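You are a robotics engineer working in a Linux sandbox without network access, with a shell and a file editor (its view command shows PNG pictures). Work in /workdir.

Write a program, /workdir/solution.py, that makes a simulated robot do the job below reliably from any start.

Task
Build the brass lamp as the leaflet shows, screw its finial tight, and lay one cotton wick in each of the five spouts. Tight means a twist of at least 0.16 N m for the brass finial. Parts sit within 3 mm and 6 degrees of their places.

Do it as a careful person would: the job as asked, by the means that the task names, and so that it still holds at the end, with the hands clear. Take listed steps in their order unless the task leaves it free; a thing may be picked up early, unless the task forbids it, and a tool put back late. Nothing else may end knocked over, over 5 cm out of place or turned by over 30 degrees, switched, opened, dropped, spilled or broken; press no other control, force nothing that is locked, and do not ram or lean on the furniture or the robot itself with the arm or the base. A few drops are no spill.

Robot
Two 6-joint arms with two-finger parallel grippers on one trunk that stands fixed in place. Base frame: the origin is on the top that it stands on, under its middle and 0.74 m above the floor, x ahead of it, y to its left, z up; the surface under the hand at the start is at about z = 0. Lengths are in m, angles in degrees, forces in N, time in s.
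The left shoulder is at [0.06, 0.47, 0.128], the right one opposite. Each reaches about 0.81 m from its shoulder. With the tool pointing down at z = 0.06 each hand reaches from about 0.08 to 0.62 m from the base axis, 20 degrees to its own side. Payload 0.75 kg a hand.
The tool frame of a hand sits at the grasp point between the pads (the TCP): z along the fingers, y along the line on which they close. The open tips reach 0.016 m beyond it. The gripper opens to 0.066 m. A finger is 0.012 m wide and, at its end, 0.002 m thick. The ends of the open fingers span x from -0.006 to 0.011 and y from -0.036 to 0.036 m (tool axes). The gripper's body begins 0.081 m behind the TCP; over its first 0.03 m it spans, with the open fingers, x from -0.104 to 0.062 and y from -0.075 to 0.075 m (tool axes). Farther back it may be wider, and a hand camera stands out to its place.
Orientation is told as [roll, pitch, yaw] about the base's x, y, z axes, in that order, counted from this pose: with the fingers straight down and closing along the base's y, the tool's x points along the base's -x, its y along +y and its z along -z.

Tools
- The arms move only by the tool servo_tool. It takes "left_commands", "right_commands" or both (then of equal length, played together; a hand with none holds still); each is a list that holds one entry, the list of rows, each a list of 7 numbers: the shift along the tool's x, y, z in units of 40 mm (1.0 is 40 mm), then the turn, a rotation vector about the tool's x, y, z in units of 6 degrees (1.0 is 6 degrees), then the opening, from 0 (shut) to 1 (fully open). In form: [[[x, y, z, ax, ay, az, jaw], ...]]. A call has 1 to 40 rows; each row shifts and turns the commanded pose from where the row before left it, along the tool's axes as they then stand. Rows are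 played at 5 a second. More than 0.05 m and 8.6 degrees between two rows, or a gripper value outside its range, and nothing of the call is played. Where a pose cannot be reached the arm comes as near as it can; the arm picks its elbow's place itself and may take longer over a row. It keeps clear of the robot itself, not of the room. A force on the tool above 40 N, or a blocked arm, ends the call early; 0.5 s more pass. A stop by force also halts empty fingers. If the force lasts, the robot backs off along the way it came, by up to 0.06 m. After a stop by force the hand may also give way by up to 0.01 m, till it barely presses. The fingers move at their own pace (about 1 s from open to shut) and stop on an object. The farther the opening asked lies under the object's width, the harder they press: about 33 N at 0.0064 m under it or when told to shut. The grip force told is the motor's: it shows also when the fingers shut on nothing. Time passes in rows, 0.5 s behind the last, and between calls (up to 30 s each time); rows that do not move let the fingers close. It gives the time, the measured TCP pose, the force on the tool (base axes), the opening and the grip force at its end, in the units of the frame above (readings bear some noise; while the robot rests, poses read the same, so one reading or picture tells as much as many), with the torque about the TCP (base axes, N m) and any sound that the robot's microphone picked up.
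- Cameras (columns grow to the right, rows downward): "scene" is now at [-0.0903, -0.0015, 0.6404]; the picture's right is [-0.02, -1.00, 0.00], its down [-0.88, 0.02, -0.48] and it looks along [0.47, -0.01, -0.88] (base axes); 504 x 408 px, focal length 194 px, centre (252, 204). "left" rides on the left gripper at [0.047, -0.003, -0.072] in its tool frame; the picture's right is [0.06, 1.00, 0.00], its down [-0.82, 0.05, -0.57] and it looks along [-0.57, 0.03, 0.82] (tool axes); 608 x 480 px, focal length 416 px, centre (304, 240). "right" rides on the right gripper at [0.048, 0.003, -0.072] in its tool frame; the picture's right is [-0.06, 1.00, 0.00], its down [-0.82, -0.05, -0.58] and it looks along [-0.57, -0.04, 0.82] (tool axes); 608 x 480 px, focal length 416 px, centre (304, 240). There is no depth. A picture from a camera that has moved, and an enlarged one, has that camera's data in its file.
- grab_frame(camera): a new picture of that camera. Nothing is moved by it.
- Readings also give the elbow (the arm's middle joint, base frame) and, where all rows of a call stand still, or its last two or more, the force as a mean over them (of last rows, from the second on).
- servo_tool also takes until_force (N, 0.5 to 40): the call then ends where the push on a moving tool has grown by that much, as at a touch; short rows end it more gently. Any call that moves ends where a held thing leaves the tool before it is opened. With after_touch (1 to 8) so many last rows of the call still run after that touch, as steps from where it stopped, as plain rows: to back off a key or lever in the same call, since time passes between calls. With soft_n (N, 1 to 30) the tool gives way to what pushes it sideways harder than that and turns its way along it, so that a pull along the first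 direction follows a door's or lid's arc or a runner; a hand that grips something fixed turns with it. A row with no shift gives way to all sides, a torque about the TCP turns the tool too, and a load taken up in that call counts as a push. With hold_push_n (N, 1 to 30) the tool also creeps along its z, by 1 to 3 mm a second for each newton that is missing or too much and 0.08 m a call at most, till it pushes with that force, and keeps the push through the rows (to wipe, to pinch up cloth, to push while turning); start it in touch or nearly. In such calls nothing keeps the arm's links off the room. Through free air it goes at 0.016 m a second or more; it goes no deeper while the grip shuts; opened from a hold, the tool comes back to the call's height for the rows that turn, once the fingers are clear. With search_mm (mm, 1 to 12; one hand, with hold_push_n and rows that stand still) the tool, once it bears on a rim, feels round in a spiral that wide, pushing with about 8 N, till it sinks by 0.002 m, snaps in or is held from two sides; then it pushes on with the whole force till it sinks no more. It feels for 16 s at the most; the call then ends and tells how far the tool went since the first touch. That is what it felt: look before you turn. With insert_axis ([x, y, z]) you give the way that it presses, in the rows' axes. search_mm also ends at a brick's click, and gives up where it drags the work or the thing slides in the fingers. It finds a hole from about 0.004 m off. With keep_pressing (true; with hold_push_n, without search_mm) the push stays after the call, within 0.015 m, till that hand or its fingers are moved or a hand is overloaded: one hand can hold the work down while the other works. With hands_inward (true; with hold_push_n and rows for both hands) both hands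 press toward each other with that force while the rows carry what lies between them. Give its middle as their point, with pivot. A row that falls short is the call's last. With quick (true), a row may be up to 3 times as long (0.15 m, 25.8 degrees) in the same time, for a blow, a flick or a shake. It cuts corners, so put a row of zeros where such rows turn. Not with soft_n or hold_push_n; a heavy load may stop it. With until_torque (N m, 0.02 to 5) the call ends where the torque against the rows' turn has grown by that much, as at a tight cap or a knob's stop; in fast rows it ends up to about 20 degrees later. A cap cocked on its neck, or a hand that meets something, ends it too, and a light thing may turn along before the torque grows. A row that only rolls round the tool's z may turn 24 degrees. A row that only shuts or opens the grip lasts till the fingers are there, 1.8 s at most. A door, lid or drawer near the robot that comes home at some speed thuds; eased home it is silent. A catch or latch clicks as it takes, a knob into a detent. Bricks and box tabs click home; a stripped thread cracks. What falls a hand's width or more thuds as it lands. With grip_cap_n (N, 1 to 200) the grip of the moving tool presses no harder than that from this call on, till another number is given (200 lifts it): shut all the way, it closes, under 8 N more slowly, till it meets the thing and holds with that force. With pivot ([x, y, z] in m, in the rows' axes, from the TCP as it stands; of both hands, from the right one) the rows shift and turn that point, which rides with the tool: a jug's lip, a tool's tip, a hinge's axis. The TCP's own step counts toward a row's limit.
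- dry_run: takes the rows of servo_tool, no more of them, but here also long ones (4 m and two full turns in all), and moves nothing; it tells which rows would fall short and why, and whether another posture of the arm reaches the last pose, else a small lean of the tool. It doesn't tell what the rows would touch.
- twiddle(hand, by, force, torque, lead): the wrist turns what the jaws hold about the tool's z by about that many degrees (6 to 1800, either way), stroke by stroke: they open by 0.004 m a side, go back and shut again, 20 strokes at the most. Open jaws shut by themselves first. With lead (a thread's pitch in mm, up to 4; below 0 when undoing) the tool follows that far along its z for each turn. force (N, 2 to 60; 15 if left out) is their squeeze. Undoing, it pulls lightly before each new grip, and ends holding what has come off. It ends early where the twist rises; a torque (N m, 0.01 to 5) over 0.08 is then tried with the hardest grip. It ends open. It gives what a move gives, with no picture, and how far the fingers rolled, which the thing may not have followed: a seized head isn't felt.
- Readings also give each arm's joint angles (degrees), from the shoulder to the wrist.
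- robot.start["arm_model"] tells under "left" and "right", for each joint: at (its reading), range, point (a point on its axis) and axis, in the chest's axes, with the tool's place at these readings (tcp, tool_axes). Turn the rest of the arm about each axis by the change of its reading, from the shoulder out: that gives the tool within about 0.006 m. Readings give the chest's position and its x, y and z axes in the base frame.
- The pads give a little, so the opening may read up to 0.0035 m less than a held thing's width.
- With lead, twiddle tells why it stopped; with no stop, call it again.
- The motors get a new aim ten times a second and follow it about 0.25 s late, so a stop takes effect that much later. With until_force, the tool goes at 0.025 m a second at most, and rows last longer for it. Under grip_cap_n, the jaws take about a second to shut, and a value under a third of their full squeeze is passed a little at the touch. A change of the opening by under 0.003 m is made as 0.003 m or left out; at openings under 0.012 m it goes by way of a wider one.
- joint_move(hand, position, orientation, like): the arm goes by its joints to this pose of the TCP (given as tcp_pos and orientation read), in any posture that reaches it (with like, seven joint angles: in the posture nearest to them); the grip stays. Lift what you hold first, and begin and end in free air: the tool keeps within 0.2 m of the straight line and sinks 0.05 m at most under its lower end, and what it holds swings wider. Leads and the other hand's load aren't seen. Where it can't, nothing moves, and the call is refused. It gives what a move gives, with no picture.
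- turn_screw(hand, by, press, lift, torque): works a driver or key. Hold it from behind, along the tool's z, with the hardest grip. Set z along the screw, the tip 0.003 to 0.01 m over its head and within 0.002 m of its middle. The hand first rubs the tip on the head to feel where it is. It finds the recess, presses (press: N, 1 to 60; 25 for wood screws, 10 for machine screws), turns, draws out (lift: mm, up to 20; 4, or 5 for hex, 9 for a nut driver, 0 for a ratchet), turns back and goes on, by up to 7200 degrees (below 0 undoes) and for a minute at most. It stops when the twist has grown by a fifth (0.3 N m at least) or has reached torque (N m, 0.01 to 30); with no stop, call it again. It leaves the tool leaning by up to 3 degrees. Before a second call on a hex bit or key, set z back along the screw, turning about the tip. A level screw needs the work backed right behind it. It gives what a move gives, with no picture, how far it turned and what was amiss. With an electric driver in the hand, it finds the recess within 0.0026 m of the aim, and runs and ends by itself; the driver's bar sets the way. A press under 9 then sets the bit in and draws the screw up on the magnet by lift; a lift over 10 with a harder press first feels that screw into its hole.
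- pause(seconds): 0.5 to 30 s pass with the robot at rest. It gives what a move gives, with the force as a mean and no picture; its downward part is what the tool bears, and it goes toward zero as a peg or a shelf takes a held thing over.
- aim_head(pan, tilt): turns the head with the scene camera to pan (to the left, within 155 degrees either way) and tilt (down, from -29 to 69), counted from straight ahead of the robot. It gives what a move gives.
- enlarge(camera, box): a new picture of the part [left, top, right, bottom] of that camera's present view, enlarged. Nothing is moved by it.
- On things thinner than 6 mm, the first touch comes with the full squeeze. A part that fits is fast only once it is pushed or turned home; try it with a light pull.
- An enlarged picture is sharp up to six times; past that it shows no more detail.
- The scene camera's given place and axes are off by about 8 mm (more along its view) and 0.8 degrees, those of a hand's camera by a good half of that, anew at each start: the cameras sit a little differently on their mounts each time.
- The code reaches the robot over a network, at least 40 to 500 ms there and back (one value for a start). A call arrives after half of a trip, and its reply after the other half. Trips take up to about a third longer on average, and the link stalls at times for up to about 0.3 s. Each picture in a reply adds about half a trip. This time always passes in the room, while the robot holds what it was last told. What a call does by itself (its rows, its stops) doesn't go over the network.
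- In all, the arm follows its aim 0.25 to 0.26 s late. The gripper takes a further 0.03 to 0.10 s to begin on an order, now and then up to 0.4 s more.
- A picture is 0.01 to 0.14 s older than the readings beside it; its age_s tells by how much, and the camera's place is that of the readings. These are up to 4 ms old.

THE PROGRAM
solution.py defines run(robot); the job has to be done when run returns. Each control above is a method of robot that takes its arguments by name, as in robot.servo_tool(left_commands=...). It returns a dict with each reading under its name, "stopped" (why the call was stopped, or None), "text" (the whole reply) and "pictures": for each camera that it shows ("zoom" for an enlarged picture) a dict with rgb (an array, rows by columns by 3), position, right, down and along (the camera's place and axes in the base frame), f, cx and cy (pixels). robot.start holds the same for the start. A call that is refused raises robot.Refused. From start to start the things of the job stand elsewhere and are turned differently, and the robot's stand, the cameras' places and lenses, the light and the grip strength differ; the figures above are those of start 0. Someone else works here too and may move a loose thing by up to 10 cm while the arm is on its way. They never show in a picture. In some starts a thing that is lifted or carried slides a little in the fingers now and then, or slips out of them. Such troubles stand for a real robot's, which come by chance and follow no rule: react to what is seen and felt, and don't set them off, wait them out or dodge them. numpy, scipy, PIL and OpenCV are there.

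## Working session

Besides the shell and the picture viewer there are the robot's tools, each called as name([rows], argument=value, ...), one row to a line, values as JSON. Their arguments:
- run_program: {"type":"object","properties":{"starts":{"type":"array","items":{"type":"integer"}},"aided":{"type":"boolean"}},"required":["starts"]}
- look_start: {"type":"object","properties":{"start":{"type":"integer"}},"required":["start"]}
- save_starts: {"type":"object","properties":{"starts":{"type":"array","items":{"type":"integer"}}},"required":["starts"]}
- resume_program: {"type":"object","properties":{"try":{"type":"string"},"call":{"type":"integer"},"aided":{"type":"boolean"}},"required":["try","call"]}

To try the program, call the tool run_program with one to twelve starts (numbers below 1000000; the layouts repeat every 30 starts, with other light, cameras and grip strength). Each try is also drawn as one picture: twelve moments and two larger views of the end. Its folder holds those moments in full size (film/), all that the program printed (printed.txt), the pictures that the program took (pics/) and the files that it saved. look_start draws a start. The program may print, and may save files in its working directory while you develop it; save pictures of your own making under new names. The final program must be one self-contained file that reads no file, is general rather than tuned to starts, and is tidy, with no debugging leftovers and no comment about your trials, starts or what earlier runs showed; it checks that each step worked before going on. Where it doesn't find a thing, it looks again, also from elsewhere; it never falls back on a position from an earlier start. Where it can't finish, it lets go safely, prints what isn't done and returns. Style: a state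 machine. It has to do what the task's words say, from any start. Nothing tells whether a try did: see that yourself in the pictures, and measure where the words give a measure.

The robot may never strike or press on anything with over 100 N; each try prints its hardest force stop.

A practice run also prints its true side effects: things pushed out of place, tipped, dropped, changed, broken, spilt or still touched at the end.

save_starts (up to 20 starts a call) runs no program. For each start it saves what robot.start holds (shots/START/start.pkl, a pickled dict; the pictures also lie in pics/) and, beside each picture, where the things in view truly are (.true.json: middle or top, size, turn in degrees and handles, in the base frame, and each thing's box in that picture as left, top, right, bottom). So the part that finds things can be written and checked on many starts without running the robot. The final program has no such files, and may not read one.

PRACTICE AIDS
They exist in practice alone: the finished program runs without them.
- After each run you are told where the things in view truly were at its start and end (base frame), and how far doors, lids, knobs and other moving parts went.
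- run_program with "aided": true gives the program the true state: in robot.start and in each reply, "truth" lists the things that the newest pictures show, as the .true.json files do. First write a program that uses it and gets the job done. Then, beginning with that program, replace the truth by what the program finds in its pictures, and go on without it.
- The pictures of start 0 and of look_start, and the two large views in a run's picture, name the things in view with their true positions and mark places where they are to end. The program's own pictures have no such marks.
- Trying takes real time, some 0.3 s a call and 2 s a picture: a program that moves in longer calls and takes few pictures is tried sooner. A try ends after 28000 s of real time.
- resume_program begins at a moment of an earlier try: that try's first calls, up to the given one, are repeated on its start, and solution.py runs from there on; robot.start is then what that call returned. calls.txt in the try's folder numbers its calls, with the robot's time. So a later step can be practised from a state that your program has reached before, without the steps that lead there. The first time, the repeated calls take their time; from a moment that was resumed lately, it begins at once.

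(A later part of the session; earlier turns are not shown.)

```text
truly, at the end (base frame, m): brass lamp foot middle [0.328, -0.071, 0.12], turned 90.0 degrees; brass bell piece middle [0.328, -0.071, 0.06], turned -166.0 degrees; brass large collar middle [0.328, -0.071, 0.081], turned 159.0 degrees; brass vase piece middle [0.328, -0.071, 0.109], turned -166.0 degrees; brass small collar middle [0.328, -0.071, 0.137], turned -44.0 degrees; brass stem bead middle [0.328, -0.071, 0.153], turned -114.0 degrees; brass flared piece middle [0.328, -0.072, 0.175], turned 95.0 degrees; brass top sleeve middle [0.328, -0.071, 0.209], turned 130.0 degrees; brass oil dish middle [0.33, -0.074, 0.2], turned -59.0 degrees; cotton wick middle [0.333, -0.026, 0.208], turned 84.0 degrees; cotton wick middle [0.372, -0.061, 0.208], turned 12.0 degrees; cotton wick middle [0.286, -0.053, 0.208], turned -24.0 degrees; cotton wick middle [0.352, -0.11, 0.208], turned -60.0 degrees; cotton wick middle [0.299, -0.106, 0.208], turned -132.0 degrees; brass finial middle [0.328, -0.071, 0.249], turned 74.0 degrees; orange t-shirt middle [0.58, -0.501, 0.036], its own corners (two of the hem, then the upper outer ends) [[0.659, -0.497, 0.005], [0.587, -0.505, 0.005], [0.531, -0.403, 0.005], [0.635, -0.578, 0.005]], the middle of its top edge [0.496, -0.478, 0.009], 20% lying open
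truly, parts that move: door lever turns from 0 (shut) to 40 (open) degrees: -0 at the start, -0 to -0 on the way, -0 at the end
13   897] plan wick lay_wick right 1.40 tilt 80.00 goal [-18.43   7.76 203.9 ] [ 61.  -5. 137. -14.  43.  71.] [61. 24. 58. -1. 97. 86.]
[413   897] STATE pick
[415   902] close look [-1.97  0.29  0.  ] 0.34
[417   907]      settle [ 0.24 -1.   -1.12]
[418   909]      settle [0.07 0.49 0.83]
[419   910] closed 6.20 6.40 17.80
[419   910] STATE lift
[420   912] STATE lay_wick
[422   917] dish 0.62 127 [0.18 0.92 0.83] [ 0.42 -0.14  0.79] [-1.66  1.86 -0.09]
[422   917] held wick 0.79 14 [0.05 0.   0.03]
[423   920]      settle [-0.84  0.4   0.95]
[424   922]      settle [0.07 0.4  0.75]
[427   926] STATE choose
[427   926] plan wick lay_wick right 1.39 tilt 90.00 goal [ 10.35 -17.11 203.9 ] [ 51.  -8. 139.  -1.  47.  52.] [ 56.  24.  58. -11. 100. 115.]
[427   926] STATE pick
[429   930] close look [-1.92  0.26  0.  ] 179.81
[431   935]      settle [-0.05 -0.01 -0.36]
[432   936] closed 6.20 6.40 19.10
[432   936] STATE lift
[433   938] STATE lay_wick
[435   943] dish 0.85 108 [ 0.89  0.49 -1.37] [0.21 0.01 0.28] [-1.77  2.05  0.76]
[435   943] held wick 0.55 7 [-0.14  0.01  5.5 ]
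[436   946]      settle [ 0.21 -0.95  3.96]
[437   947]      settle [-0.25 -0.07 -2.01]
[438   949]      settle [-0.5   0.07  2.26]
[439   950]      settle [-0.2   0.03  0.7 ]
[442   954] STATE choose
[442   954] plan wick lay_wick right 2.07 tilt 85.00 goal [-13.07 -15.13 203.9 ] [  49.   -6.  138.   -5.   57. -127.] [57. 20. 64. -1. 99. 10.]
[442   954] STATE pick
[444   964] close look [ 1.04  0.17 -0.  ] 179.61
[446   968]      settle [-0.68 -0.5   0.01]
[447   970] closed 5.90 6.40 19.20
[447   970] STATE lift
[448   972] STATE lay_wick
[450   978] dish 0.69 122 [-0.33 -0.94  0.86] [ 0.41 -0.48 -0.01] [-0.69  2.57 -0.75]
[450   978] held wick 0.91 14 [-0.15 -0.01 -2.32]
[451   981]      settle [0.09 0.34 2.26]
[452   982]      settle [0.2  0.26 1.14]
[453   984]      settle [-0.02 -0.57  0.66]
[456   988] STATE choose
[456   988] STATE inspect
[458   993] dish 0.94 286 [ 0.5   0.14 -0.14] [ 0.3  -0.22  0.13] [-1.2   1.5  -0.39]
[458   993]   wick score 0.88
[458   993]   wick score 0.84
[458   993]   wick score 0.79
[458   993]   wick score 0.78
[458   993]   wick score 0.78
[458   993]   wick off [-0.05  0.44  0.66] 0.20
[458   993]   wick off [-0.16 -0.71 -0.77] 0.35
[458   993]   wick off [-0.08  1.01  0.52] 1.49
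[458   993]   wick off [-0.08  0.66  0.5 ] 1.49
[458   993]   wick off [-0.15 -0.5   0.12] 0.20
[458   993] STATE finish
The lamp is built.
[459   999] STATE end

start 80: the program ran to its end; ended at 979 s after 473 calls; force stops 0; side effects: none; picture: runs/028_start80/film.png
truly, at the start (base frame, m): brass lamp foot middle [0.26, -0.017, 0.12], turned -179.0 degrees; brass bell piece middle [0.381, 0.228, 0.028], turned -91.0 degrees; brass large collar middle [0.162, 0.118, 0.018], turned 90.0 degrees; brass vase piece middle [0.364, 0.084, 0.035], turned -154.0 degrees; brass small collar middle [0.189, 0.252, 0.018], turned 176.0 degrees; brass stem bead middle [0.252, 0.203, 0.022], turned 90.0 degrees; brass flared piece middle [0.23, 0.106, 0.025], turned -160.0 degrees; brass top sleeve middle [0.117, -0.094, 0.021], turned -70.0 degrees; brass oil dish middle [0.305, -0.206, 0.025], turned -80.0 degrees; cotton wick middle [0.167, -0.127, 0.023], turned 0.0 degrees; cotton wick middle [0.167, -0.162, 0.023], turned 0.0 degrees; cotton wick middle [0.167, -0.197, 0.023], turned 0.0 degrees; cotton wick middle [0.167, -0.267, 0.023], turned 0.0 degrees; brass finial middle [0.126, 0.053, 0.024], turned -31.0 degrees; brass lamp leaflet middle [0.518, -0.018, 0.133], turned -90.0 degrees; red work board middle [0.252, -0.022, 0.01], turned -90.0 degrees
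truly, at the end (base frame, m): brass lamp foot middle [0.26, -0.016, 0.12], turned -180.0 degrees; brass bell piece middle [0.26, -0.016, 0.06], turned -128.0 degrees; brass large collar middle [0.26, -0.016, 0.081], turned 119.0 degrees; brass vase piece middle [0.261, -0.017, 0.109], turned 171.0 degrees; brass small collar middle [0.26, -0.016, 0.137], turned -149.0 degrees; brass top sleeve middle [0.261, -0.016, 0.209], turned -94.0 degrees; brass oil dish middle [0.262, -0.021, 0.2], turned -66.0 degrees; cotton wick middle [0.271, 0.028, 0.208], turned 78.0 degrees; cotton wick middle [0.306, -0.012, 0.208], turned 6.0 degrees; cotton wick middle [0.222, 0.008, 0.208], turned 151.0 degrees; cotton wick middle [0.28, -0.057, 0.208], turned 113.0 degrees; cotton wick middle [0.226, -0.047, 0.208], turned -139.0 degrees; brass finial middle [0.26, -0.016, 0.249], turned 155.0 degrees; orange t-shirt middle [0.53, -0.451, 0.036], its own corners (two of the hem, then the upper outer ends) [[0.609, -0.447, 0.005], [0.537, -0.455, 0.005], [0.481, -0.353, 0.005], [0.585, -0.528, 0.005]], the middle of its top edge [0.446, -0.428, 0.009], 20% lying open; laundry tub middle [0.533, -0.442, 0.035], turned -90.0 degrees; light switch rocker middle [0.634, 0.27, 0.553], turned to 7.0 degrees (shut -7.0, open 7.0)
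truly, parts that move: light switch rocker turns from -7 (shut) to 7 (open) degrees: 7 at the start, 7 to 7 on the way, 7 at the end
   880]      settle [-0.47 -0.36  0.11]
[429   883] STATE choose
[429   883] plan wick lay_wick right 1.84 tilt 95.00 goal [-17.34   9.96 203.9 ] [ 71.  -1. 131.  -1.  47.  78.] [ 64.  28.  53.  21.  97. -82.]
[429   883] STATE pick
[431   888] close look [-0.4   0.17  0.  ] 179.99
[433   892]      settle [-0.87 -1.06  1.43]
[434   893]      settle [-0.04  0.36  0.94]
[435   895] closed 6.00 6.40 24.00
[435   895] STATE lift
[436   897] STATE lay_wick
[438   904] dish 0.90 110 [0.8  0.38 0.01] [ 0.21 -0.17 -0.21] [-0.05  0.32 -0.19]
[438   904] held wick 0.32 7 [-0.17  0.01  5.67]
[439   907]      settle [-1.68  0.62  0.46]
[440   908]      settle [-0.11  0.33  0.54]
[443   912] STATE choose
[443   912] plan wick lay_wick right 1.57 tilt 85.00 goal [  8.18 -18.25 203.9 ] [ 67.  -6. 137.  -1.  46.  74.] [ 63.  25.  57.   2. 101. -49.]
[443   912] STATE pick
[445   918] close look [-0.65 -0.12  0.  ] 0.05
[447   922]      settle [-0.73 -0.11 -0.21]
[448   924] closed 6.00 6.40 26.80
[448   924] STATE lift
[449   926] STATE lay_wick
[451   931] dish 0.55 129 [ 0.48 -0.18 -0.23] [0.06 0.09 1.26] [ 0.78  0.76 -0.22]
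[451   931] held wick 0.83 14 [-0.01 -0.   -0.12]
[452   934]      settle [-1.27 -0.01  0.56]
[453   936]      settle [-1.13 -0.23  3.24]
[454   937]      settle [-0.55 -0.01 -0.23]
[457   940] STATE choose
[457   940] plan wick lay_wick right 1.76 tilt 80.00 goal [-14.83 -13.42 203.9 ] [  55.   -8.  140.   16.   53. -129.] [67. 20. 64.  6. 95. 27.]
[457   940] STATE pick
[459   945] close look [ 1.47  0.36 -0.  ] 179.80
[461   949]      settle [ 0.23 -1.15  0.61]
[462   950] closed 6.10 6.40 24.50
[462   950] STATE lift
[463   952] STATE lay_wick
[465   958] dish 0.57 140 [-2.   -1.16  0.61] [-0.02 -0.26 -0.19] [ 2.2   0.98 -0.51]
[465   958] held wick 0.80 14 [-0.13 -0.01 -1.98]
[466   960]      settle [-0.28  0.65 -0.22]
[467   962]      settle [-0.59 -0.38 -0.16]
[470   965] STATE choose
[470   965] STATE inspect
[472   971] dish 0.91 289 [-0.28  2.26  0.2 ] [ 0.41 -0.52  0.11] [ 0.01 -0.05 -0.05]
[472   971]   wick score 0.93
[472   971]   wick score 0.92
[472   971]   wick score 0.92
[472   971]   wick score 0.90
[472   971]   wick score 0.76
[472   971]   wick off [-0.08 -0.91  0.51] 0.20
[472   971]   wick off [-0.02 -0.04  0.81] 0.20
[472   971]   wick off [-0.17  1.71 -0.25] 0.35
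[472   971]   wick off [-0.16 -1.51 -0.48] 1.52
[472   971]   wick off [-0.16 -0.7  -0.77] 1.52
[472   971] STATE finish
The lamp is built.
[473   979] STATE end

start 81: the program ran to its end; ended at 889 s after 513 calls; force stops 0; side effects: none; picture: runs/028_start81/film.png
truly, at the start (base frame, m): brass lamp foot middle [0.377, -0.022, 0.12], turned 90.0 degrees; brass bell piece middle [0.473, 0.258, 0.028], turned -136.0 degrees; brass large collar middle [0.239, 0.084, 0.018], turned 116.0 degrees; brass vase piece middle [0.425, 0.134, 0.035], turned -140.0 degrees; brass small collar middle [0.232, 0.19, 0.018], turned -4.0 degrees; brass stem bead middle [0.381, 0.24, 0.022], turned -97.0 degrees; brass flared piece middle [0.352, 0.116, 0.025], turned 90.0 degrees; brass top sleeve middle [0.165, -0.149, 0.009], turned 20.0 degrees; brass oil dish middle [0.405, -0.207, 0.025], turned -80.0 degrees; cotton wick middle [0.267, -0.127, 0.023], turned 0.0 degrees; cotton wick middle [0.267, -0.162, 0.023], turned 0.0 degrees; cotton wick middle [0.267, -0.197, 0.023], turned 0.0 degrees; cotton wick middle [0.267, -0.232, 0.023], turned 0.0 degrees; cotton wick middle [0.267, -0.267, 0.023], turned 0.0 degrees; brass finial middle [0.268, -0.073, 0.024], turned 177.0 degrees; red work board middle [0.352, -0.022, 0.01], turned -90.0 degrees
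truly, at the end (base frame, m): brass lamp foot middle [0.377, -0.023, 0.12], turned 90.0 degrees; brass bell piece middle [0.377, -0.024, 0.06], turned 174.0 degrees; brass large collar middle [0.378, -0.024, 0.081], turned 74.0 degrees; brass vase piece middle [0.377, -0.023, 0.109], turned -130.0 degrees; brass small collar middle [0.378, -0.023, 0.137], turned 49.0 degrees; brass top sleeve middle [0.377, -0.024, 0.209], turned 48.0 degrees; brass oil dish middle [0.379, -0.027, 0.2], turned -67.0 degrees; cotton wick middle [0.389, 0.022, 0.208], turned -102.0 degrees; cotton wick middle [0.424, -0.02, 0.208], turned 6.0 degrees; cotton wick middle [0.339, 0.001, 0.208], turned -31.0 degrees; cotton wick middle [0.396, -0.064, 0.208], turned 113.0 degrees; cotton wick middle [0.343, -0.052, 0.208], turned 41.0 degrees; brass finial middle [0.377, -0.023, 0.249], turned 141.0 degrees; orange t-shirt middle [0.63, -0.451, 0.036], its own corners (two of the hem, then the upper outer ends) [[0.709, -0.447, 0.005], [0.637, -0.455, 0.005], [0.581, -0.353, 0.005], [0.685, -0.528, 0.005]], the middle of its top edge [0.546, -0.428, 0.009], 20% lying open; laundry tub middle [0.633, -0.442, 0.035], turned -90.0 degrees; shallow tiffin tin middle [0.382, -0.722, 0.023], turned 90.0 degrees
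5   803]      settle [-0.89 -0.79 -1.18]
[466   804]      settle [0.71 1.   1.52]
[467   805]      settle [0.39 0.28 0.13]
[468   807] closed 6.10 6.40 17.00
[468   807] STATE lift
[469   809] STATE lay_wick
[471   814] dish 0.67 130 [ 0.18  1.1  -1.63] [0.03 0.33 0.03] [-0.28 -2.33 -0.  ]
[471   814] held wick 0.84 14 [-0.93 -0.05 -0.76]
[472   816]      settle [-0.4  -0.47  2.09]
[473   817]      settle [ 0.09 -0.17 -1.31]
[474   818]      settle [ 0.16 -0.03  1.32]
[475   819]      settle [-0.04 -0.13  1.42]
[476   820]      settle [-0.03  0.11  0.25]
[479   823] STATE choose
[479   823] plan wick lay_wick right 2.32 tilt 75.00 goal [  7.53 -18.53 203.9 ] [ 55.  -0. 131. -15.  42.  74.] [ 50.  27.  53.   4.  89. -60.]
[479   823] STATE pick
[481   826] close look [-0.24 -0.3   0.  ] 0.46
[483   830]      settle [-0.68 -1.15 -1.05]
[484   831]      settle [ 0.1  -0.8   0.88]
[485   833] closed 6.10 6.40 23.80
[485   833] STATE lift
[486   834] STATE lay_wick
[488   840] dish 0.48 138 [ 0.86  0.87 -0.13] [0.13 0.06 0.15] [ 0.01 -1.26 -1.4 ]
[488   840] held wick 0.74 14 [-0.8  -0.05 -0.7 ]
[489   842]      settle [0.34 0.51 1.86]
[490   844]      settle [-0.26 -0.1   1.48]
[491   845]      settle [-0.01  0.1  -0.18]
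[494   848] STATE choose
[494   848] plan wick lay_wick right 2.11 tilt 75.00 goal [-15.29 -12.89 203.9 ] [ 50.  -5. 137. -15.  40.  69.] [51. 26. 55. 12. 92. 18.]
[494   848] STATE pick
[496   854] close look [-0.56 -0.27  0.  ] 0.34
[498   857]      settle [0.21 0.34 0.22]
[499   859] closed 6.10 6.40 17.10
[499   859] STATE lift
[500   861] STATE lay_wick
[502   865] dish 0.51 148 [-0.33 -0.17 -0.27] [0.44 0.15 0.44] [ 1.01 -0.39 -1.64]
[502   865] held wick 0.69 14 [-0.89 -0.05 -0.86]
[503   868]      settle [-0.27  0.06  1.18]
[504   869]      settle [-0.03 -0.25  2.12]
[505   870]      settle [-0.89  0.24  0.99]
[506   871]      settle [-0.7   0.37  0.98]
[509   874] STATE choose
[509   874] STATE inspect
[512   881] dish 0.93 289 [-1.28  0.39 -0.44] [ 0.32 -0.6  -0.03] [ 0.96 -0.98 -2.04]
[512   881]   wick score 0.93
[512   881]   wick score 0.92
[512   881]   wick score 0.92
[512   881]   wick score 0.89
[512   881]   wick score 0.73
[512   881]   wick off [-0.16 -0.98 -0.45] 0.35
[512   881]   wick off [-0.16  1.01 -0.36] 0.35
[512   881]   wick off [-0.16 -1.    0.02] 0.35
[512   881]   wick off [-0.08 -0.92  0.51] 1.49
[512   881]   wick off [-0.04 -1.2   0.74] 1.49
[512   881] STATE finish
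The lamp is built.
[513   889] STATE end

start 83: the program ran to its end; ended at 982 s after 543 calls; force stops 0; side effects: none; picture: runs/028_start83/film.png
truly, at the start (base frame, m): brass lamp foot middle [0.374, 0.027, 0.12], turned 90.0 degrees; brass bell piece middle [0.416, 0.302, 0.028], turned -152.0 degrees; brass large collar middle [0.26, 0.168, 0.018], turned 90.0 degrees; brass vase piece middle [0.444, 0.226, 0.035], turned -147.0 degrees; brass small collar middle [0.23, 0.277, 0.018], turned -84.0 degrees; brass stem bead middle [0.315, 0.278, 0.022], turned -20.0 degrees; brass flared piece middle [0.36, 0.173, 0.025], turned 83.0 degrees; brass top sleeve middle [0.164, -0.044, 0.009], turned 94.0 degrees; brass oil dish middle [0.409, -0.151, 0.025], turned -71.0 degrees; brass finial middle [0.26, 0.061, 0.024], turned -151.0 degrees; red work board middle [0.349, 0.028, 0.01], turned -90.0 degrees; brass lamp leaflet middle [0.626, 0.039, 0.133], turned -91.0 degrees
truly, at the end (base frame, m): brass lamp foot middle [0.372, 0.029, 0.12], turned 90.0 degrees; brass bell piece middle [0.372, 0.028, 0.06], turned 171.0 degrees; brass large collar middle [0.372, 0.029, 0.081], turned 55.0 degrees; brass vase piece middle [0.373, 0.028, 0.109], turned 154.0 degrees; brass small collar middle [0.372, 0.028, 0.137], turned -123.0 degrees; brass top sleeve middle [0.372, 0.029, 0.209], turned 6.0 degrees; brass oil dish middle [0.374, 0.024, 0.2], turned -67.0 degrees; cotton wick middle [0.38, 0.073, 0.208], turned -103.0 degrees; cotton wick middle [0.418, 0.034, 0.208], turned 6.0 degrees; cotton wick middle [0.332, 0.053, 0.208], turned -31.0 degrees; cotton wick middle [0.391, -0.013, 0.208], turned -67.0 degrees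; cotton wick middle [0.337, -0.001, 0.208], turned 41.0 degrees; brass finial middle [0.372, 0.029, 0.249], turned -179.0 degrees; orange t-shirt middle [0.63, -0.401, 0.036], its own corners (two of the hem, then the upper outer ends) [[0.709, -0.396, 0.005], [0.637, -0.405, 0.005], [0.581, -0.303, 0.005], [0.685, -0.478, 0.005]], the middle of its top edge [0.546, -0.378, 0.009], 20% lying open; shallow tiffin tin middle [0.382, -0.672, 0.023], turned 90.0 degrees; laundry tub middle [0.633, -0.392, 0.035], turned -90.0 degrees
ATE inspect
[510   921] dish 0.92 285 [-0.31  0.63 -0.91] [ 0.21 -0.6   0.13] [-1.26  0.39  0.49]
[510   921]   wick score 0.89
[510   921]   wick score 0.88
[510   921]   wick score 0.87
[510   921]   wick score 0.84
[510   921]   wick score 0.74
[510   921]   wick off [ 0.01 -0.12  1.29] 0.20
[510   921]   wick off [-0.34 -1.35 -2.46] 1.52
[510   921]   wick off [-0.08 -1.    0.52] 0.20
[510   921]   wick off [-0.08  0.91  0.51] 0.20
[510   921]   wick off [0.01 1.68 2.26] 1.49
[510   921] STATE choose
[510   921] plan wick lay_wick left 2.75 tilt 75.00 goal [  4.69  19.44 203.9 ] [-51.  25.  57.   0.  88.  49.] [-51.  25.  58.   0.  88.  51.]
[510   921] STATE pick
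[512   926] dish 0.75 144 [-0.43  0.16 -0.83] [ 0.6   0.26 -0.06] [-1.26  0.39  0.49]
[514   930]      settle [ 0.62 -0.22 -1.08]
[515   932] closed 6.00 6.40 21.00
[515   932] STATE lift
[516   933] STATE lay_wick
[518   934] dish 0.72 133 [ 0.   -0.24  0.26] [ 0.02  0.48 -0.18] [-1.56  0.33  0.04]
[518   934] held wick 0.39 14 [ 0.26 -0.02  0.89]
[519   937]      settle [-0.34 -0.21  0.86]
[520   938]      settle [-0.24  0.07  1.1 ]
[523   941] STATE choose
[523   941] plan wick lay_wick left 7.36 tilt 90.00 goal [ 19.94   1.55 203.9 ] [-48.  26.  57.  -7.  76. -52.] [-48.  26.  57.  -6.  76. -54.]
[523   941] STATE pick
[525   946] dish 0.77 100 [ 0.16 -0.09 -0.62] [-0.23 -0.12 -0.24] [-1.25  0.05  0.22]
[527   950]      settle [-0.01  1.05  1.42]
[528   951]      settle [ 0.58 -0.27  0.04]
[529   953] closed 5.80 6.40 14.40
[529   953] STATE lift
[530   955] STATE lay_wick
[532   956] dish 0.62 87 [ 0.26  0.37 -0.21] [-0.16  0.09 -0.16] [-1.11 -0.15 -0.32]
[532   956] held wick 0.27 14 [0.02 0.   1.19]
[533   958]      settle [-0.82 -0.34  0.52]
[534   960]      settle [1.19 0.18 1.88]
[535   961]      settle [1.12 0.44 1.9 ]
[536   962]      settle [1.03 0.44 1.71]
[537   963]      settle [0.4  0.23 0.86]
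[540   966] STATE choose
[540   966] STATE inspect
[542   974] dish 0.91 287 [-1.11  0.79  0.18] [ 0.18 -0.65  0.06] [-0.81  0.14 -0.61]
[542   974]   wick score 0.90
[542   974]   wick score 0.88
[542   974]   wick score 0.87
[542   974]   wick score 0.84
[542   974]   wick score 0.72
[542   974]   wick off [ 0.01 -0.12  1.29] 0.20
[542   974]   wick off [-0.17  1.9  -0.1 ] 0.35
[542   974]   wick off [-0.08 -1.    0.52] 0.20
[542   974]   wick off [-0.08  0.91  0.51] 0.20
[542   974]   wick off [-0.06  0.49  0.63] 0.20
[542   974] STATE finish
The lamp is built.
[543   982] STATE end

start 84: the program ran to its end; ended at 1010 s after 464 calls; force stops 0; side effects: none; picture: runs/028_start84/film.png
truly, at the start (base frame, m): brass lamp foot middle [0.277, -0.022, 0.12], turned 90.0 degrees; brass bell piece middle [0.327, 0.221, 0.028], turned -20.0 degrees; brass large collar middle [0.101, 0.014, 0.013], turned 94.0 degrees; brass vase piece middle [0.32, 0.084, 0.035], turned -6.0 degrees; brass small collar middle [0.191, 0.175, 0.018], turned 106.0 degrees; brass stem bead middle [0.252, 0.174, 0.022], turned 159.0 degrees; brass flared piece middle [0.252, 0.116, 0.025], turned 90.0 degrees; brass top sleeve middle [0.164, -0.071, 0.021], turned -108.0 degrees; brass oil dish middle [0.305, -0.207, 0.025], turned -80.0 degrees; brass finial middle [0.189, 0.12, 0.024], turned -172.0 degrees; brass lamp leaflet middle [0.523, 0.041, 0.133], turned -92.0 degrees; red work board middle [0.252, -0.022, 0.01], turned -90.0 degrees; orange t-shirt middle [0.53, -0.451, 0.036], its own corners (two of the hem, then the upper outer ends) [[0.609, -0.447, 0.005], [0.537, -0.455, 0.005], [0.481, -0.353, 0.005], [0.585, -0.528, 0.005]], the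 middle of its top edge [0.446, -0.428, 0.009], 20% lying open; laundry tub middle [0.533, -0.442, 0.035], turned -90.0 degrees
truly, at the end (base frame, m): brass lamp foot middle [0.277, -0.023, 0.12], turned 90.0 degrees; brass bell piece middle [0.277, -0.024, 0.06], turned -62.0 degrees; brass large collar middle [0.277, -0.024, 0.081], turned 134.0 degrees; brass vase piece middle [0.277, -0.024, 0.109], turned -14.0 degrees; brass stem bead middle [0.277, -0.024, 0.153], turned 172.0 degrees; brass flared piece middle [0.277, -0.024, 0.175], turned 29.0 degrees; brass top sleeve middle [0.277, -0.024, 0.209], turned -120.0 degrees; brass oil dish middle [0.281, -0.026, 0.2], turned -39.0 degrees; cotton wick middle [0.314, 0.002, 0.208], turned -148.0 degrees; cotton wick middle [0.264, 0.02, 0.208], turned -77.0 degrees; cotton wick middle [0.312, -0.054, 0.208], turned -39.0 degrees; cotton wick middle [0.231, -0.022, 0.208], turned 176.0 degrees; cotton wick middle [0.261, -0.065, 0.208], turned -111.0 degrees; brass finial middle [0.277, -0.023, 0.249], turned 10.0 degrees; orange t-shirt middle [0.53, -0.451, 0.036], its own corners (two of the hem, then the upper outer ends) [[0.609, -0.447, 0.005], [0.537, -0.455, 0.005], [0.481, -0.353, 0.005], [0.585, -0.528, 0.005]], the middle of its top edge [0.446, -0.428, 0.009], 20% lying open; laundry tub middle [0.533, -0.442, 0.035], turned -90.0 degrees
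truly, parts that move: light switch rocker turns from -7 (shut) to 7 (open) degrees: 7 at the start, 7 to 7 on the way, 7 at the end
.90
[417   912] STATE lift
[418   914] STATE lay_wick
[420   918] dish 0.53 133 [ 1.5   0.01 -0.32] [ 0.26 -0.89 -1.49] [-1.38  0.36  0.07]
[420   918] held wick 0.68 14 [-0.2   0.   -0.72]
[421   921]      settle [-0.05 -0.87  2.9 ]
[422   922]      settle [ 0.09 -0.3  -2.57]
[423   924]      settle [ 0.47 -0.29 -1.23]
[424   925]      settle [0.35 0.04 2.14]
[425   927]      settle [ 0.43 -0.05  2.1 ]
[426   928]      settle [ 0.33 -0.11  1.53]
[427   930]      settle [ 0.36 -0.04  1.02]
[430   933] STATE choose
[430   933] plan wick lay_wick right 1.83 tilt 80.00 goal [-19.97   1.15 203.9 ] [ 61.  -2. 133.   9.  52.  54.] [  70.   26.   55.   -2.   97. -107.]
[430   933] STATE pick
[432   939] close look [-1.44  1.61  0.  ] 179.90
[434   944]      settle [-0.66 -0.63 -1.21]
[435   945]      settle [-0.24  1.14  1.54]
[436   947]      settle [ 0.09  0.28 -0.08]
[437   949] closed 6.20 6.40 17.30
[437   949] STATE lift
[438   951] STATE lay_wick
[440   958] dish 0.82 109 [0.89 0.86 0.65] [ 0.16 -0.5   0.07] [-0.97 -0.63  0.15]
[440   958] held wick 0.86 14 [-0.15 -0.    0.54]
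[441   960]      settle [-0.62 -0.98  2.09]
[442   962]      settle [ 0.93 -1.07  0.71]
[443   964]      settle [ 0.1  -0.3   1.42]
[444   965]      settle [-0.28 -0.3   0.66]
[447   968] STATE choose
[447   968] plan wick lay_wick right 1.62 tilt 80.00 goal [ -7.26 -18.63 203.9 ] [  58.   -8.  139.    8.   52. -129.] [65. 20. 64. -2. 94. -4.]
[447   968] STATE pick
[449   973] close look [ 0.92  0.11 -0.  ] 179.82
[451   977]      settle [-0.92 -0.25 -0.64]
[452   980] closed 6.20 6.40 17.80
[452   980] STATE lift
[453   982] STATE lay_wick
[455   987] dish 0.71 137 [-0.74  0.77  0.36] [ 0.34 -0.39 -0.15] [-0.26  0.12  0.42]
[455   987] held wick 0.86 14 [-0.63  0.01 -1.59]
[456   990]      settle [-0.93  0.8   1.08]
[457   992]      settle [0.04 0.04 1.45]
[458   993]      settle [ 0.23  0.43 -0.55]
[461   997] STATE choose
[461   997] STATE inspect
[463  1002] dish 0.95 287 [ 0.58 -0.34 -0.52] [ 0.27 -0.61  0.18] [-1.25  0.81  0.41]
[463  1002]   wick score 0.92
[463  1002]   wick score 0.88
[463  1002]   wick score 0.85
[463  1002]   wick score 0.83
[463  1002]   wick score 0.75
[463  1002]   wick off [-0.13  0.28  0.19] 0.20
[463  1002]   wick off [-0.08  2.    0.52] 0.20
[463  1002]   wick off [-0.16  2.09 -0.62] 1.52
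[463  1002]   wick off [ 0.01 -1.71  0.99] 0.20
[463  1002]   wick off [-0.16  0.98 -1.41] 0.35
[463  1002] STATE finish
The lamp is built.
[464  1010] STATE end

start 85: the program ran to its end; ended at 870 s after 455 calls; force stops 0; side effects: none; picture: runs/028_start85/film.png
truly, at the start (base frame, m): brass lamp foot middle [0.277, 0.078, 0.12], turned 90.0 degrees; brass bell piece middle [0.331, 0.345, 0.028], turned 12.0 degrees; brass large collar middle [0.154, 0.209, 0.018], turned -44.0 degrees; brass vase piece middle [0.344, 0.261, 0.035], turned 175.0 degrees; brass small collar middle [0.141, 0.322, 0.018], turned -131.0 degrees; brass stem bead middle [0.219, 0.323, 0.022], turned 147.0 degrees; brass flared piece middle [0.231, 0.225, 0.025], turned -11.0 degrees; brass top sleeve middle [0.183, 0.077, 0.021], turned -35.0 degrees; brass oil dish middle [0.305, -0.106, 0.025], turned -80.0 degrees; cotton wick middle [0.167, -0.027, 0.023], turned 0.0 degrees; cotton wick middle [0.167, -0.062, 0.023], turned 0.0 degrees; cotton wick middle [0.167, -0.097, 0.023], turned 0.0 degrees; cotton wick middle [0.167, -0.132, 0.023], turned 0.0 degrees; cotton wick middle [0.167, -0.167, 0.023], turned 0.0 degrees; brass finial middle [0.057, 0.104, 0.012], turned 16.0 degrees; red work board middle [0.252, 0.078, 0.01], turned -90.0 degrees
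truly, at the end (base frame, m): brass lamp foot middle [0.278, 0.075, 0.12], turned 88.0 degrees; brass bell piece middle [0.278, 0.074, 0.06], turned -11.0 degrees; brass large collar middle [0.277, 0.074, 0.081], turned -56.0 degrees; brass vase piece middle [0.277, 0.075, 0.109], turned 145.0 degrees; brass top sleeve middle [0.279, 0.074, 0.209], turned -28.0 degrees; brass oil dish middle [0.282, 0.073, 0.2], turned -18.0 degrees; cotton wick middle [0.306, 0.11, 0.208], turned 54.0 degrees; cotton wick middle [0.252, 0.111, 0.208], turned -54.0 degrees; cotton wick middle [0.321, 0.061, 0.208], turned -17.0 degrees; cotton wick middle [0.234, 0.062, 0.208], turned 18.0 degrees; cotton wick middle [0.28, 0.029, 0.208], turned -95.0 degrees; brass finial middle [0.278, 0.075, 0.249], turned -81.0 degrees; orange t-shirt middle [0.53, -0.351, 0.036], its own corners (two of the hem, then the upper outer ends) [[0.609, -0.347, 0.005], [0.537, -0.355, 0.005], [0.481, -0.253, 0.005], [0.585, -0.428, 0.005]], the middle of its top edge [0.446, -0.328, 0.009], 20% lying open; laundry tub middle [0.533, -0.342, 0.035], turned -90.0 degrees; shallow tiffin tin middle [0.282, -0.622, 0.023], turned 90.0 degrees; shallow tiffin tin middle [0.137, -0.622, 0.023], turned 90.0 degrees
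7 -1.38  2.54]
[407   775]      settle [-0.27 -1.48  2.64]
[408   776]      settle [ 0.06 -0.33  0.46]
[409   778] closed 6.20 6.40 17.10
[409   778] STATE lift
[410   780] STATE lay_wick
[412   784] dish 0.76 111 [-0.36 -0.36 -0.93] [ 0.09 -0.31 -0.18] [ 0.28  2.04 -0.26]
[412   784] held wick 0.25 14 [-0.2  -0.01  7.59]
[413   787]      settle [0.49 0.74 0.42]
[414   788]      settle [ 0.12 -0.27  0.89]
[417   791] STATE choose
[417   791] plan wick lay_wick left 3.78 tilt 80.00 goal [-18.83  -6.74 203.9 ] [-81.  52.  45.   6.  73. -84.] [-64.  18.  68.  -3.  96. -85.]
[417   791] STATE pick
[419   796] close look [ -0.53 -33.8    0.  ] 0.36
[419   796] close look [-0.38  1.29  0.  ] 0.19
[421   800]      settle [-0.76  1.16 -4.08]
[422   801]      settle [ 0.49 -0.81  3.76]
[423   802]      settle [-0.    0.73 -2.13]
[424   803]      settle [0.27 0.22 1.12]
[425   806] closed 6.20 6.40 16.70
[425   806] STATE lift
[426   807] STATE lay_wick
[428   812] dish 0.62 132 [-0.17  0.46  0.78] [ 0.27 -0.15 -0.06] [-0.24  1.51 -0.98]
[428   812] held wick 0.65 14 [-0.01  0.   -0.54]
[429   814]      settle [-0.05  0.23  0.28]
[430   815]      settle [0.19 0.32 3.39]
[431   816]      settle [-0.3   0.79 -0.71]
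[434   819] STATE choose
[434   819] plan wick lay_wick right 5.00 tilt 70.00 goal [  0.59 -19.99 203.9 ] [  61.   11.  118.   17.   63. -131.] [ 73.  29.  53. -17.  82. -26.]
[434   819] STATE pick
[436   827] close look [0.23 0.83 0.  ] 180.00
[438   831]      settle [ 0.01 -1.03 -0.79]
[439   832] closed 5.90 6.40 27.00
[439   832] STATE lift
[440   834] STATE lay_wick
[443   842] dish 0.53 117 [-0.91 -0.73  1.33] [ 0.07 -0.16 -0.39] [-0.    2.49  0.  ]
[443   842] held wick 0.64 14 [ 0.24  0.01 -2.04]
[444   845]      settle [ 0.62 -0.3   1.05]
[445   846]      settle [ 0.31 -0.38  1.13]
[446   847]      settle [0.19 0.98 0.62]
[447   849]      settle [-0.32  0.8   0.14]
[450   852] STATE choose
[450   852] STATE inspect
[453   862] dish 0.95 284 [ 0.7  -3.09 -0.28] [ 0.15 -0.41 -2.47] [-0.47  1.92 -0.39]
[453   862]   wick score 0.93
[453   862]   wick score 0.88
[453   862]   wick score 0.84
[453   862]   wick score 0.77
[453   862]   wick score 0.75
[453   862]   wick off [-0.16 -1.31  0.05] 1.52
[453   862]   wick off [-0.16  0.03 -0.77] 0.35
[453   862]   wick off [-0.05  2.05  0.68] 4.43
[453   862]   wick off [-0.08 -1.    0.52] 0.20
[453   862]   wick off [-0.16 -0.38 -0.59] 1.52
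[453   862] STATE finish
The lamp is built.
[455   870] STATE end

start 86: the program ran to its end; ended at 1019 s after 547 calls; force stops 0; side effects: none; picture: runs/028_start86/film.png
truly, at the start (base frame, m): brass lamp foot middle [0.377, 0.078, 0.12], turned 90.0 degrees; brass bell piece middle [0.48, 0.353, 0.028], turned 174.0 degrees; brass large collar middle [0.204, 0.192, 0.015], turned -59.0 degrees; brass vase piece middle [0.42, 0.217, 0.035], turned 38.0 degrees; brass small collar middle [0.276, 0.247, 0.018], turned 83.0 degrees; brass stem bead middle [0.352, 0.303, 0.022], turned 90.0 degrees; brass flared piece middle [0.24, 0.019, 0.025], turned -164.0 degrees; brass top sleeve middle [0.229, 0.122, 0.021], turned -152.0 degrees; brass oil dish middle [0.405, -0.106, 0.025], turned -80.0 degrees; brass finial middle [0.187, -0.057, 0.012], turned -10.0 degrees; red work board middle [0.352, 0.078, 0.01], turned -90.0 degrees; brass lamp leaflet middle [0.609, 0.095, 0.133], turned -89.0 degrees; orange t-shirt middle [0.63, -0.351, 0.036], its own corners (two of the hem, then the upper outer ends) [[0.709, -0.346, 0.005], [0.637, -0.355, 0.005], [0.581, -0.253, 0.005], [0.685, -0.428, 0.005]], the middle of its top edge [0.546, -0.328, 0.009], 20% lying open; laundry tub middle [0.633, -0.342, 0.035], turned -90.0 degrees
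truly, at the end (base frame, m): brass lamp foot middle [0.378, 0.077, 0.12], turned 90.0 degrees; brass bell piece middle [0.377, 0.077, 0.06], turned 164.0 degrees; brass large collar middle [0.377, 0.078, 0.081], turned -8.0 degrees; brass vase piece middle [0.377, 0.077, 0.109], turned 9.0 degrees; brass small collar middle [0.378, 0.077, 0.137], turned 45.0 degrees; brass top sleeve middle [0.378, 0.077, 0.209], turned -142.0 degrees; brass oil dish middle [0.382, 0.077, 0.2], turned -7.0 degrees; cotton wick middle [0.396, 0.119, 0.208], turned -115.0 degrees; cotton wick middle [0.423, 0.072, 0.208], turned -7.0 degrees; cotton wick middle [0.344, 0.108, 0.208], turned 137.0 degrees; cotton wick middle [0.386, 0.034, 0.208], turned -79.0 degrees; cotton wick middle [0.339, 0.055, 0.208], turned 28.0 degrees; brass finial middle [0.378, 0.077, 0.249], turned -38.0 degrees; shallow tiffin tin middle [0.382, -0.622, 0.023], turned 90.0 degrees; orange t-shirt middle [0.63, -0.351, 0.036], its own corners (two of the hem, then the upper outer ends) [[0.709, -0.346, 0.005], [0.637, -0.355, 0.005], [0.581, -0.253, 0.005], [0.685, -0.428, 0.005]], the middle of its top edge [0.546, -0.328, 0.009], 20% lying open; shallow tiffin tin middle [0.237, -0.622, 0.023], turned 90.0 degrees
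truly, parts that move: light switch rocker turns from -7 (shut) to 7 (open) degrees: 7 at the start, 7 to 7 on the way, 7 at the end
   settle [ 1.33  2.   -0.67]
[511   956]      settle [0.26 0.27 0.01]
[512   958] closed 6.10 6.40 17.10
[512   958] STATE lift
[513   960] STATE lay_wick
[515   961] dish 0.79 95 [0.01 1.33 1.21] [-0.43 -0.22 -1.19] [ 0.31  0.78 -0.97]
[515   961] held wick 0.00 7 [0. 0. 0.]
[516   963]      settle [-0.29  0.81  2.82]
[517   965]      settle [ 1.26 -1.08 -0.01]
[518   966]      settle [-0.18  0.34  1.76]
[519   967]      settle [-0.5   0.51 -2.53]
[520   969]      settle [-0.75  0.67 -0.18]
[523   972] STATE choose
[523   972] STATE inspect
[525   977] dish 0.93 286 [ 0.39 -1.65 -1.51] [ 0.18 -0.61 -0.04] [-0.68  2.08  0.6 ]
[525   977]   wick score 0.94
[525   977]   wick score 0.91
[525   977]   wick score 0.86
[525   977]   wick score 0.85
[525   977]   wick score 0.72
[525   977]   wick off [-0.16  0.98 -0.45] 0.35
[525   977]   wick off [-0.16  1.5   0.02] 0.35
[525   977]   wick off [-0.35 -1.12 -2.51] 0.35
[525   977]   wick off [-0.16  0.39 -0.59] 0.35
[525   977]   wick off [-0.15 -0.5   0.12] 0.20
[525   977] STATE choose
[525   977] plan wick lay_wick left 2.08 tilt 95.00 goal [  4.06 -19.58 203.9 ] [-51.  27.  54.  -9.  83.  30.] [-51.  27.  54.  -9.  83.  30.]
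[525   977] STATE pick
[527   983] dish 0.90 107 [ 1.   -1.42 -1.79] [ 0.3  -0.2  -0.29] [-0.68  2.08  0.6 ]
[529   987]      settle [ 0.99 -0.14 -1.3 ]
[530   988]      settle [-0.57  1.51  1.68]
[531   990]      settle [-1.3   1.35 -0.16]
[532   991] closed 6.10 6.40 26.30
[532   991] STATE lift
[533   993] STATE lay_wick
[535   994] dish 0.78 100 [0.29 1.33 1.66] [-0.49 -0.23 -1.16] [ 0.04  0.52 -1.39]
[535   994] held wick 0.00 7 [0. 0. 0.]
[536   996]      settle [-0.02 -0.65  1.34]
[537   998]      settle [-0.95  0.49  1.28]
[538   999]      settle [-0.02  0.19 -2.68]
[539  1001]      settle [-0.74  0.57  2.31]
[540  1002]      settle [ 0.42  0.35 -2.69]
[541  1003]      settle [ 1.03 -0.42 -0.31]
[544  1006] STATE choose
[544  1006] STATE inspect
[546  1011] dish 0.95 286 [ 0.06 -1.23 -1.55] [ 0.18 -0.56  0.  ] [-0.66  1.85  0.69]
[546  1011]   wick score 0.93
[546  1011]   wick score 0.92
[546  1011]   wick score 0.88
[546  1011]   wick score 0.86
[546  1011]   wick score 0.74
[546  1011]   wick off [-0.16  0.98 -0.45] 0.35
[546  1011]   wick off [-0.16  1.5   0.02] 0.35
[546  1011]   wick off [-0.16  0.45 -0.92] 0.35
[546  1011]   wick off [-0.16  0.39 -0.59] 0.35
[546  1011]   wick off [-0.16 -0.39 -0.59] 0.35
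[546  1011] STATE finish
The lamp is built.
[547  1019] STATE end

start 87: the program ran to its end; ended at 1327 s after 564 calls; force stops 0; side effects: none; picture: runs/028_start87/film.png
truly, at the start (base frame, m): brass lamp foot middle [0.279, 0.071, 0.12], turned 90.0 degrees; brass bell piece middle [0.382, 0.342, 0.028], turned 80.0 degrees; brass large collar middle [0.126, 0.214, 0.018], turned 78.0 degrees; brass vase piece middle [0.365, 0.23, 0.035], turned 151.0 degrees; brass small collar middle [0.133, 0.335, 0.018], turned 40.0 degrees; brass stem bead middle [0.259, 0.34, 0.022], turned 169.0 degrees; brass flared piece middle [0.269, 0.181, 0.025], turned 143.0 degrees; brass top sleeve middle [0.095, 0.083, 0.011], turned -89.0 degrees; brass oil dish middle [0.308, -0.113, 0.025], turned -80.0 degrees; cotton wick middle [0.17, -0.034, 0.023], turned 0.0 degrees; cotton wick middle [0.17, -0.069, 0.023], turned 0.0 degrees; cotton wick middle [0.17, -0.104, 0.023], turned 0.0 degrees; cotton wick middle [0.17, -0.139, 0.023], turned 0.0 degrees; cotton wick middle [0.17, -0.174, 0.023], turned 0.0 degrees; brass finial middle [0.134, 0.138, 0.024], turned -66.0 degrees; red work board middle [0.254, 0.071, 0.01], turned -90.0 degrees
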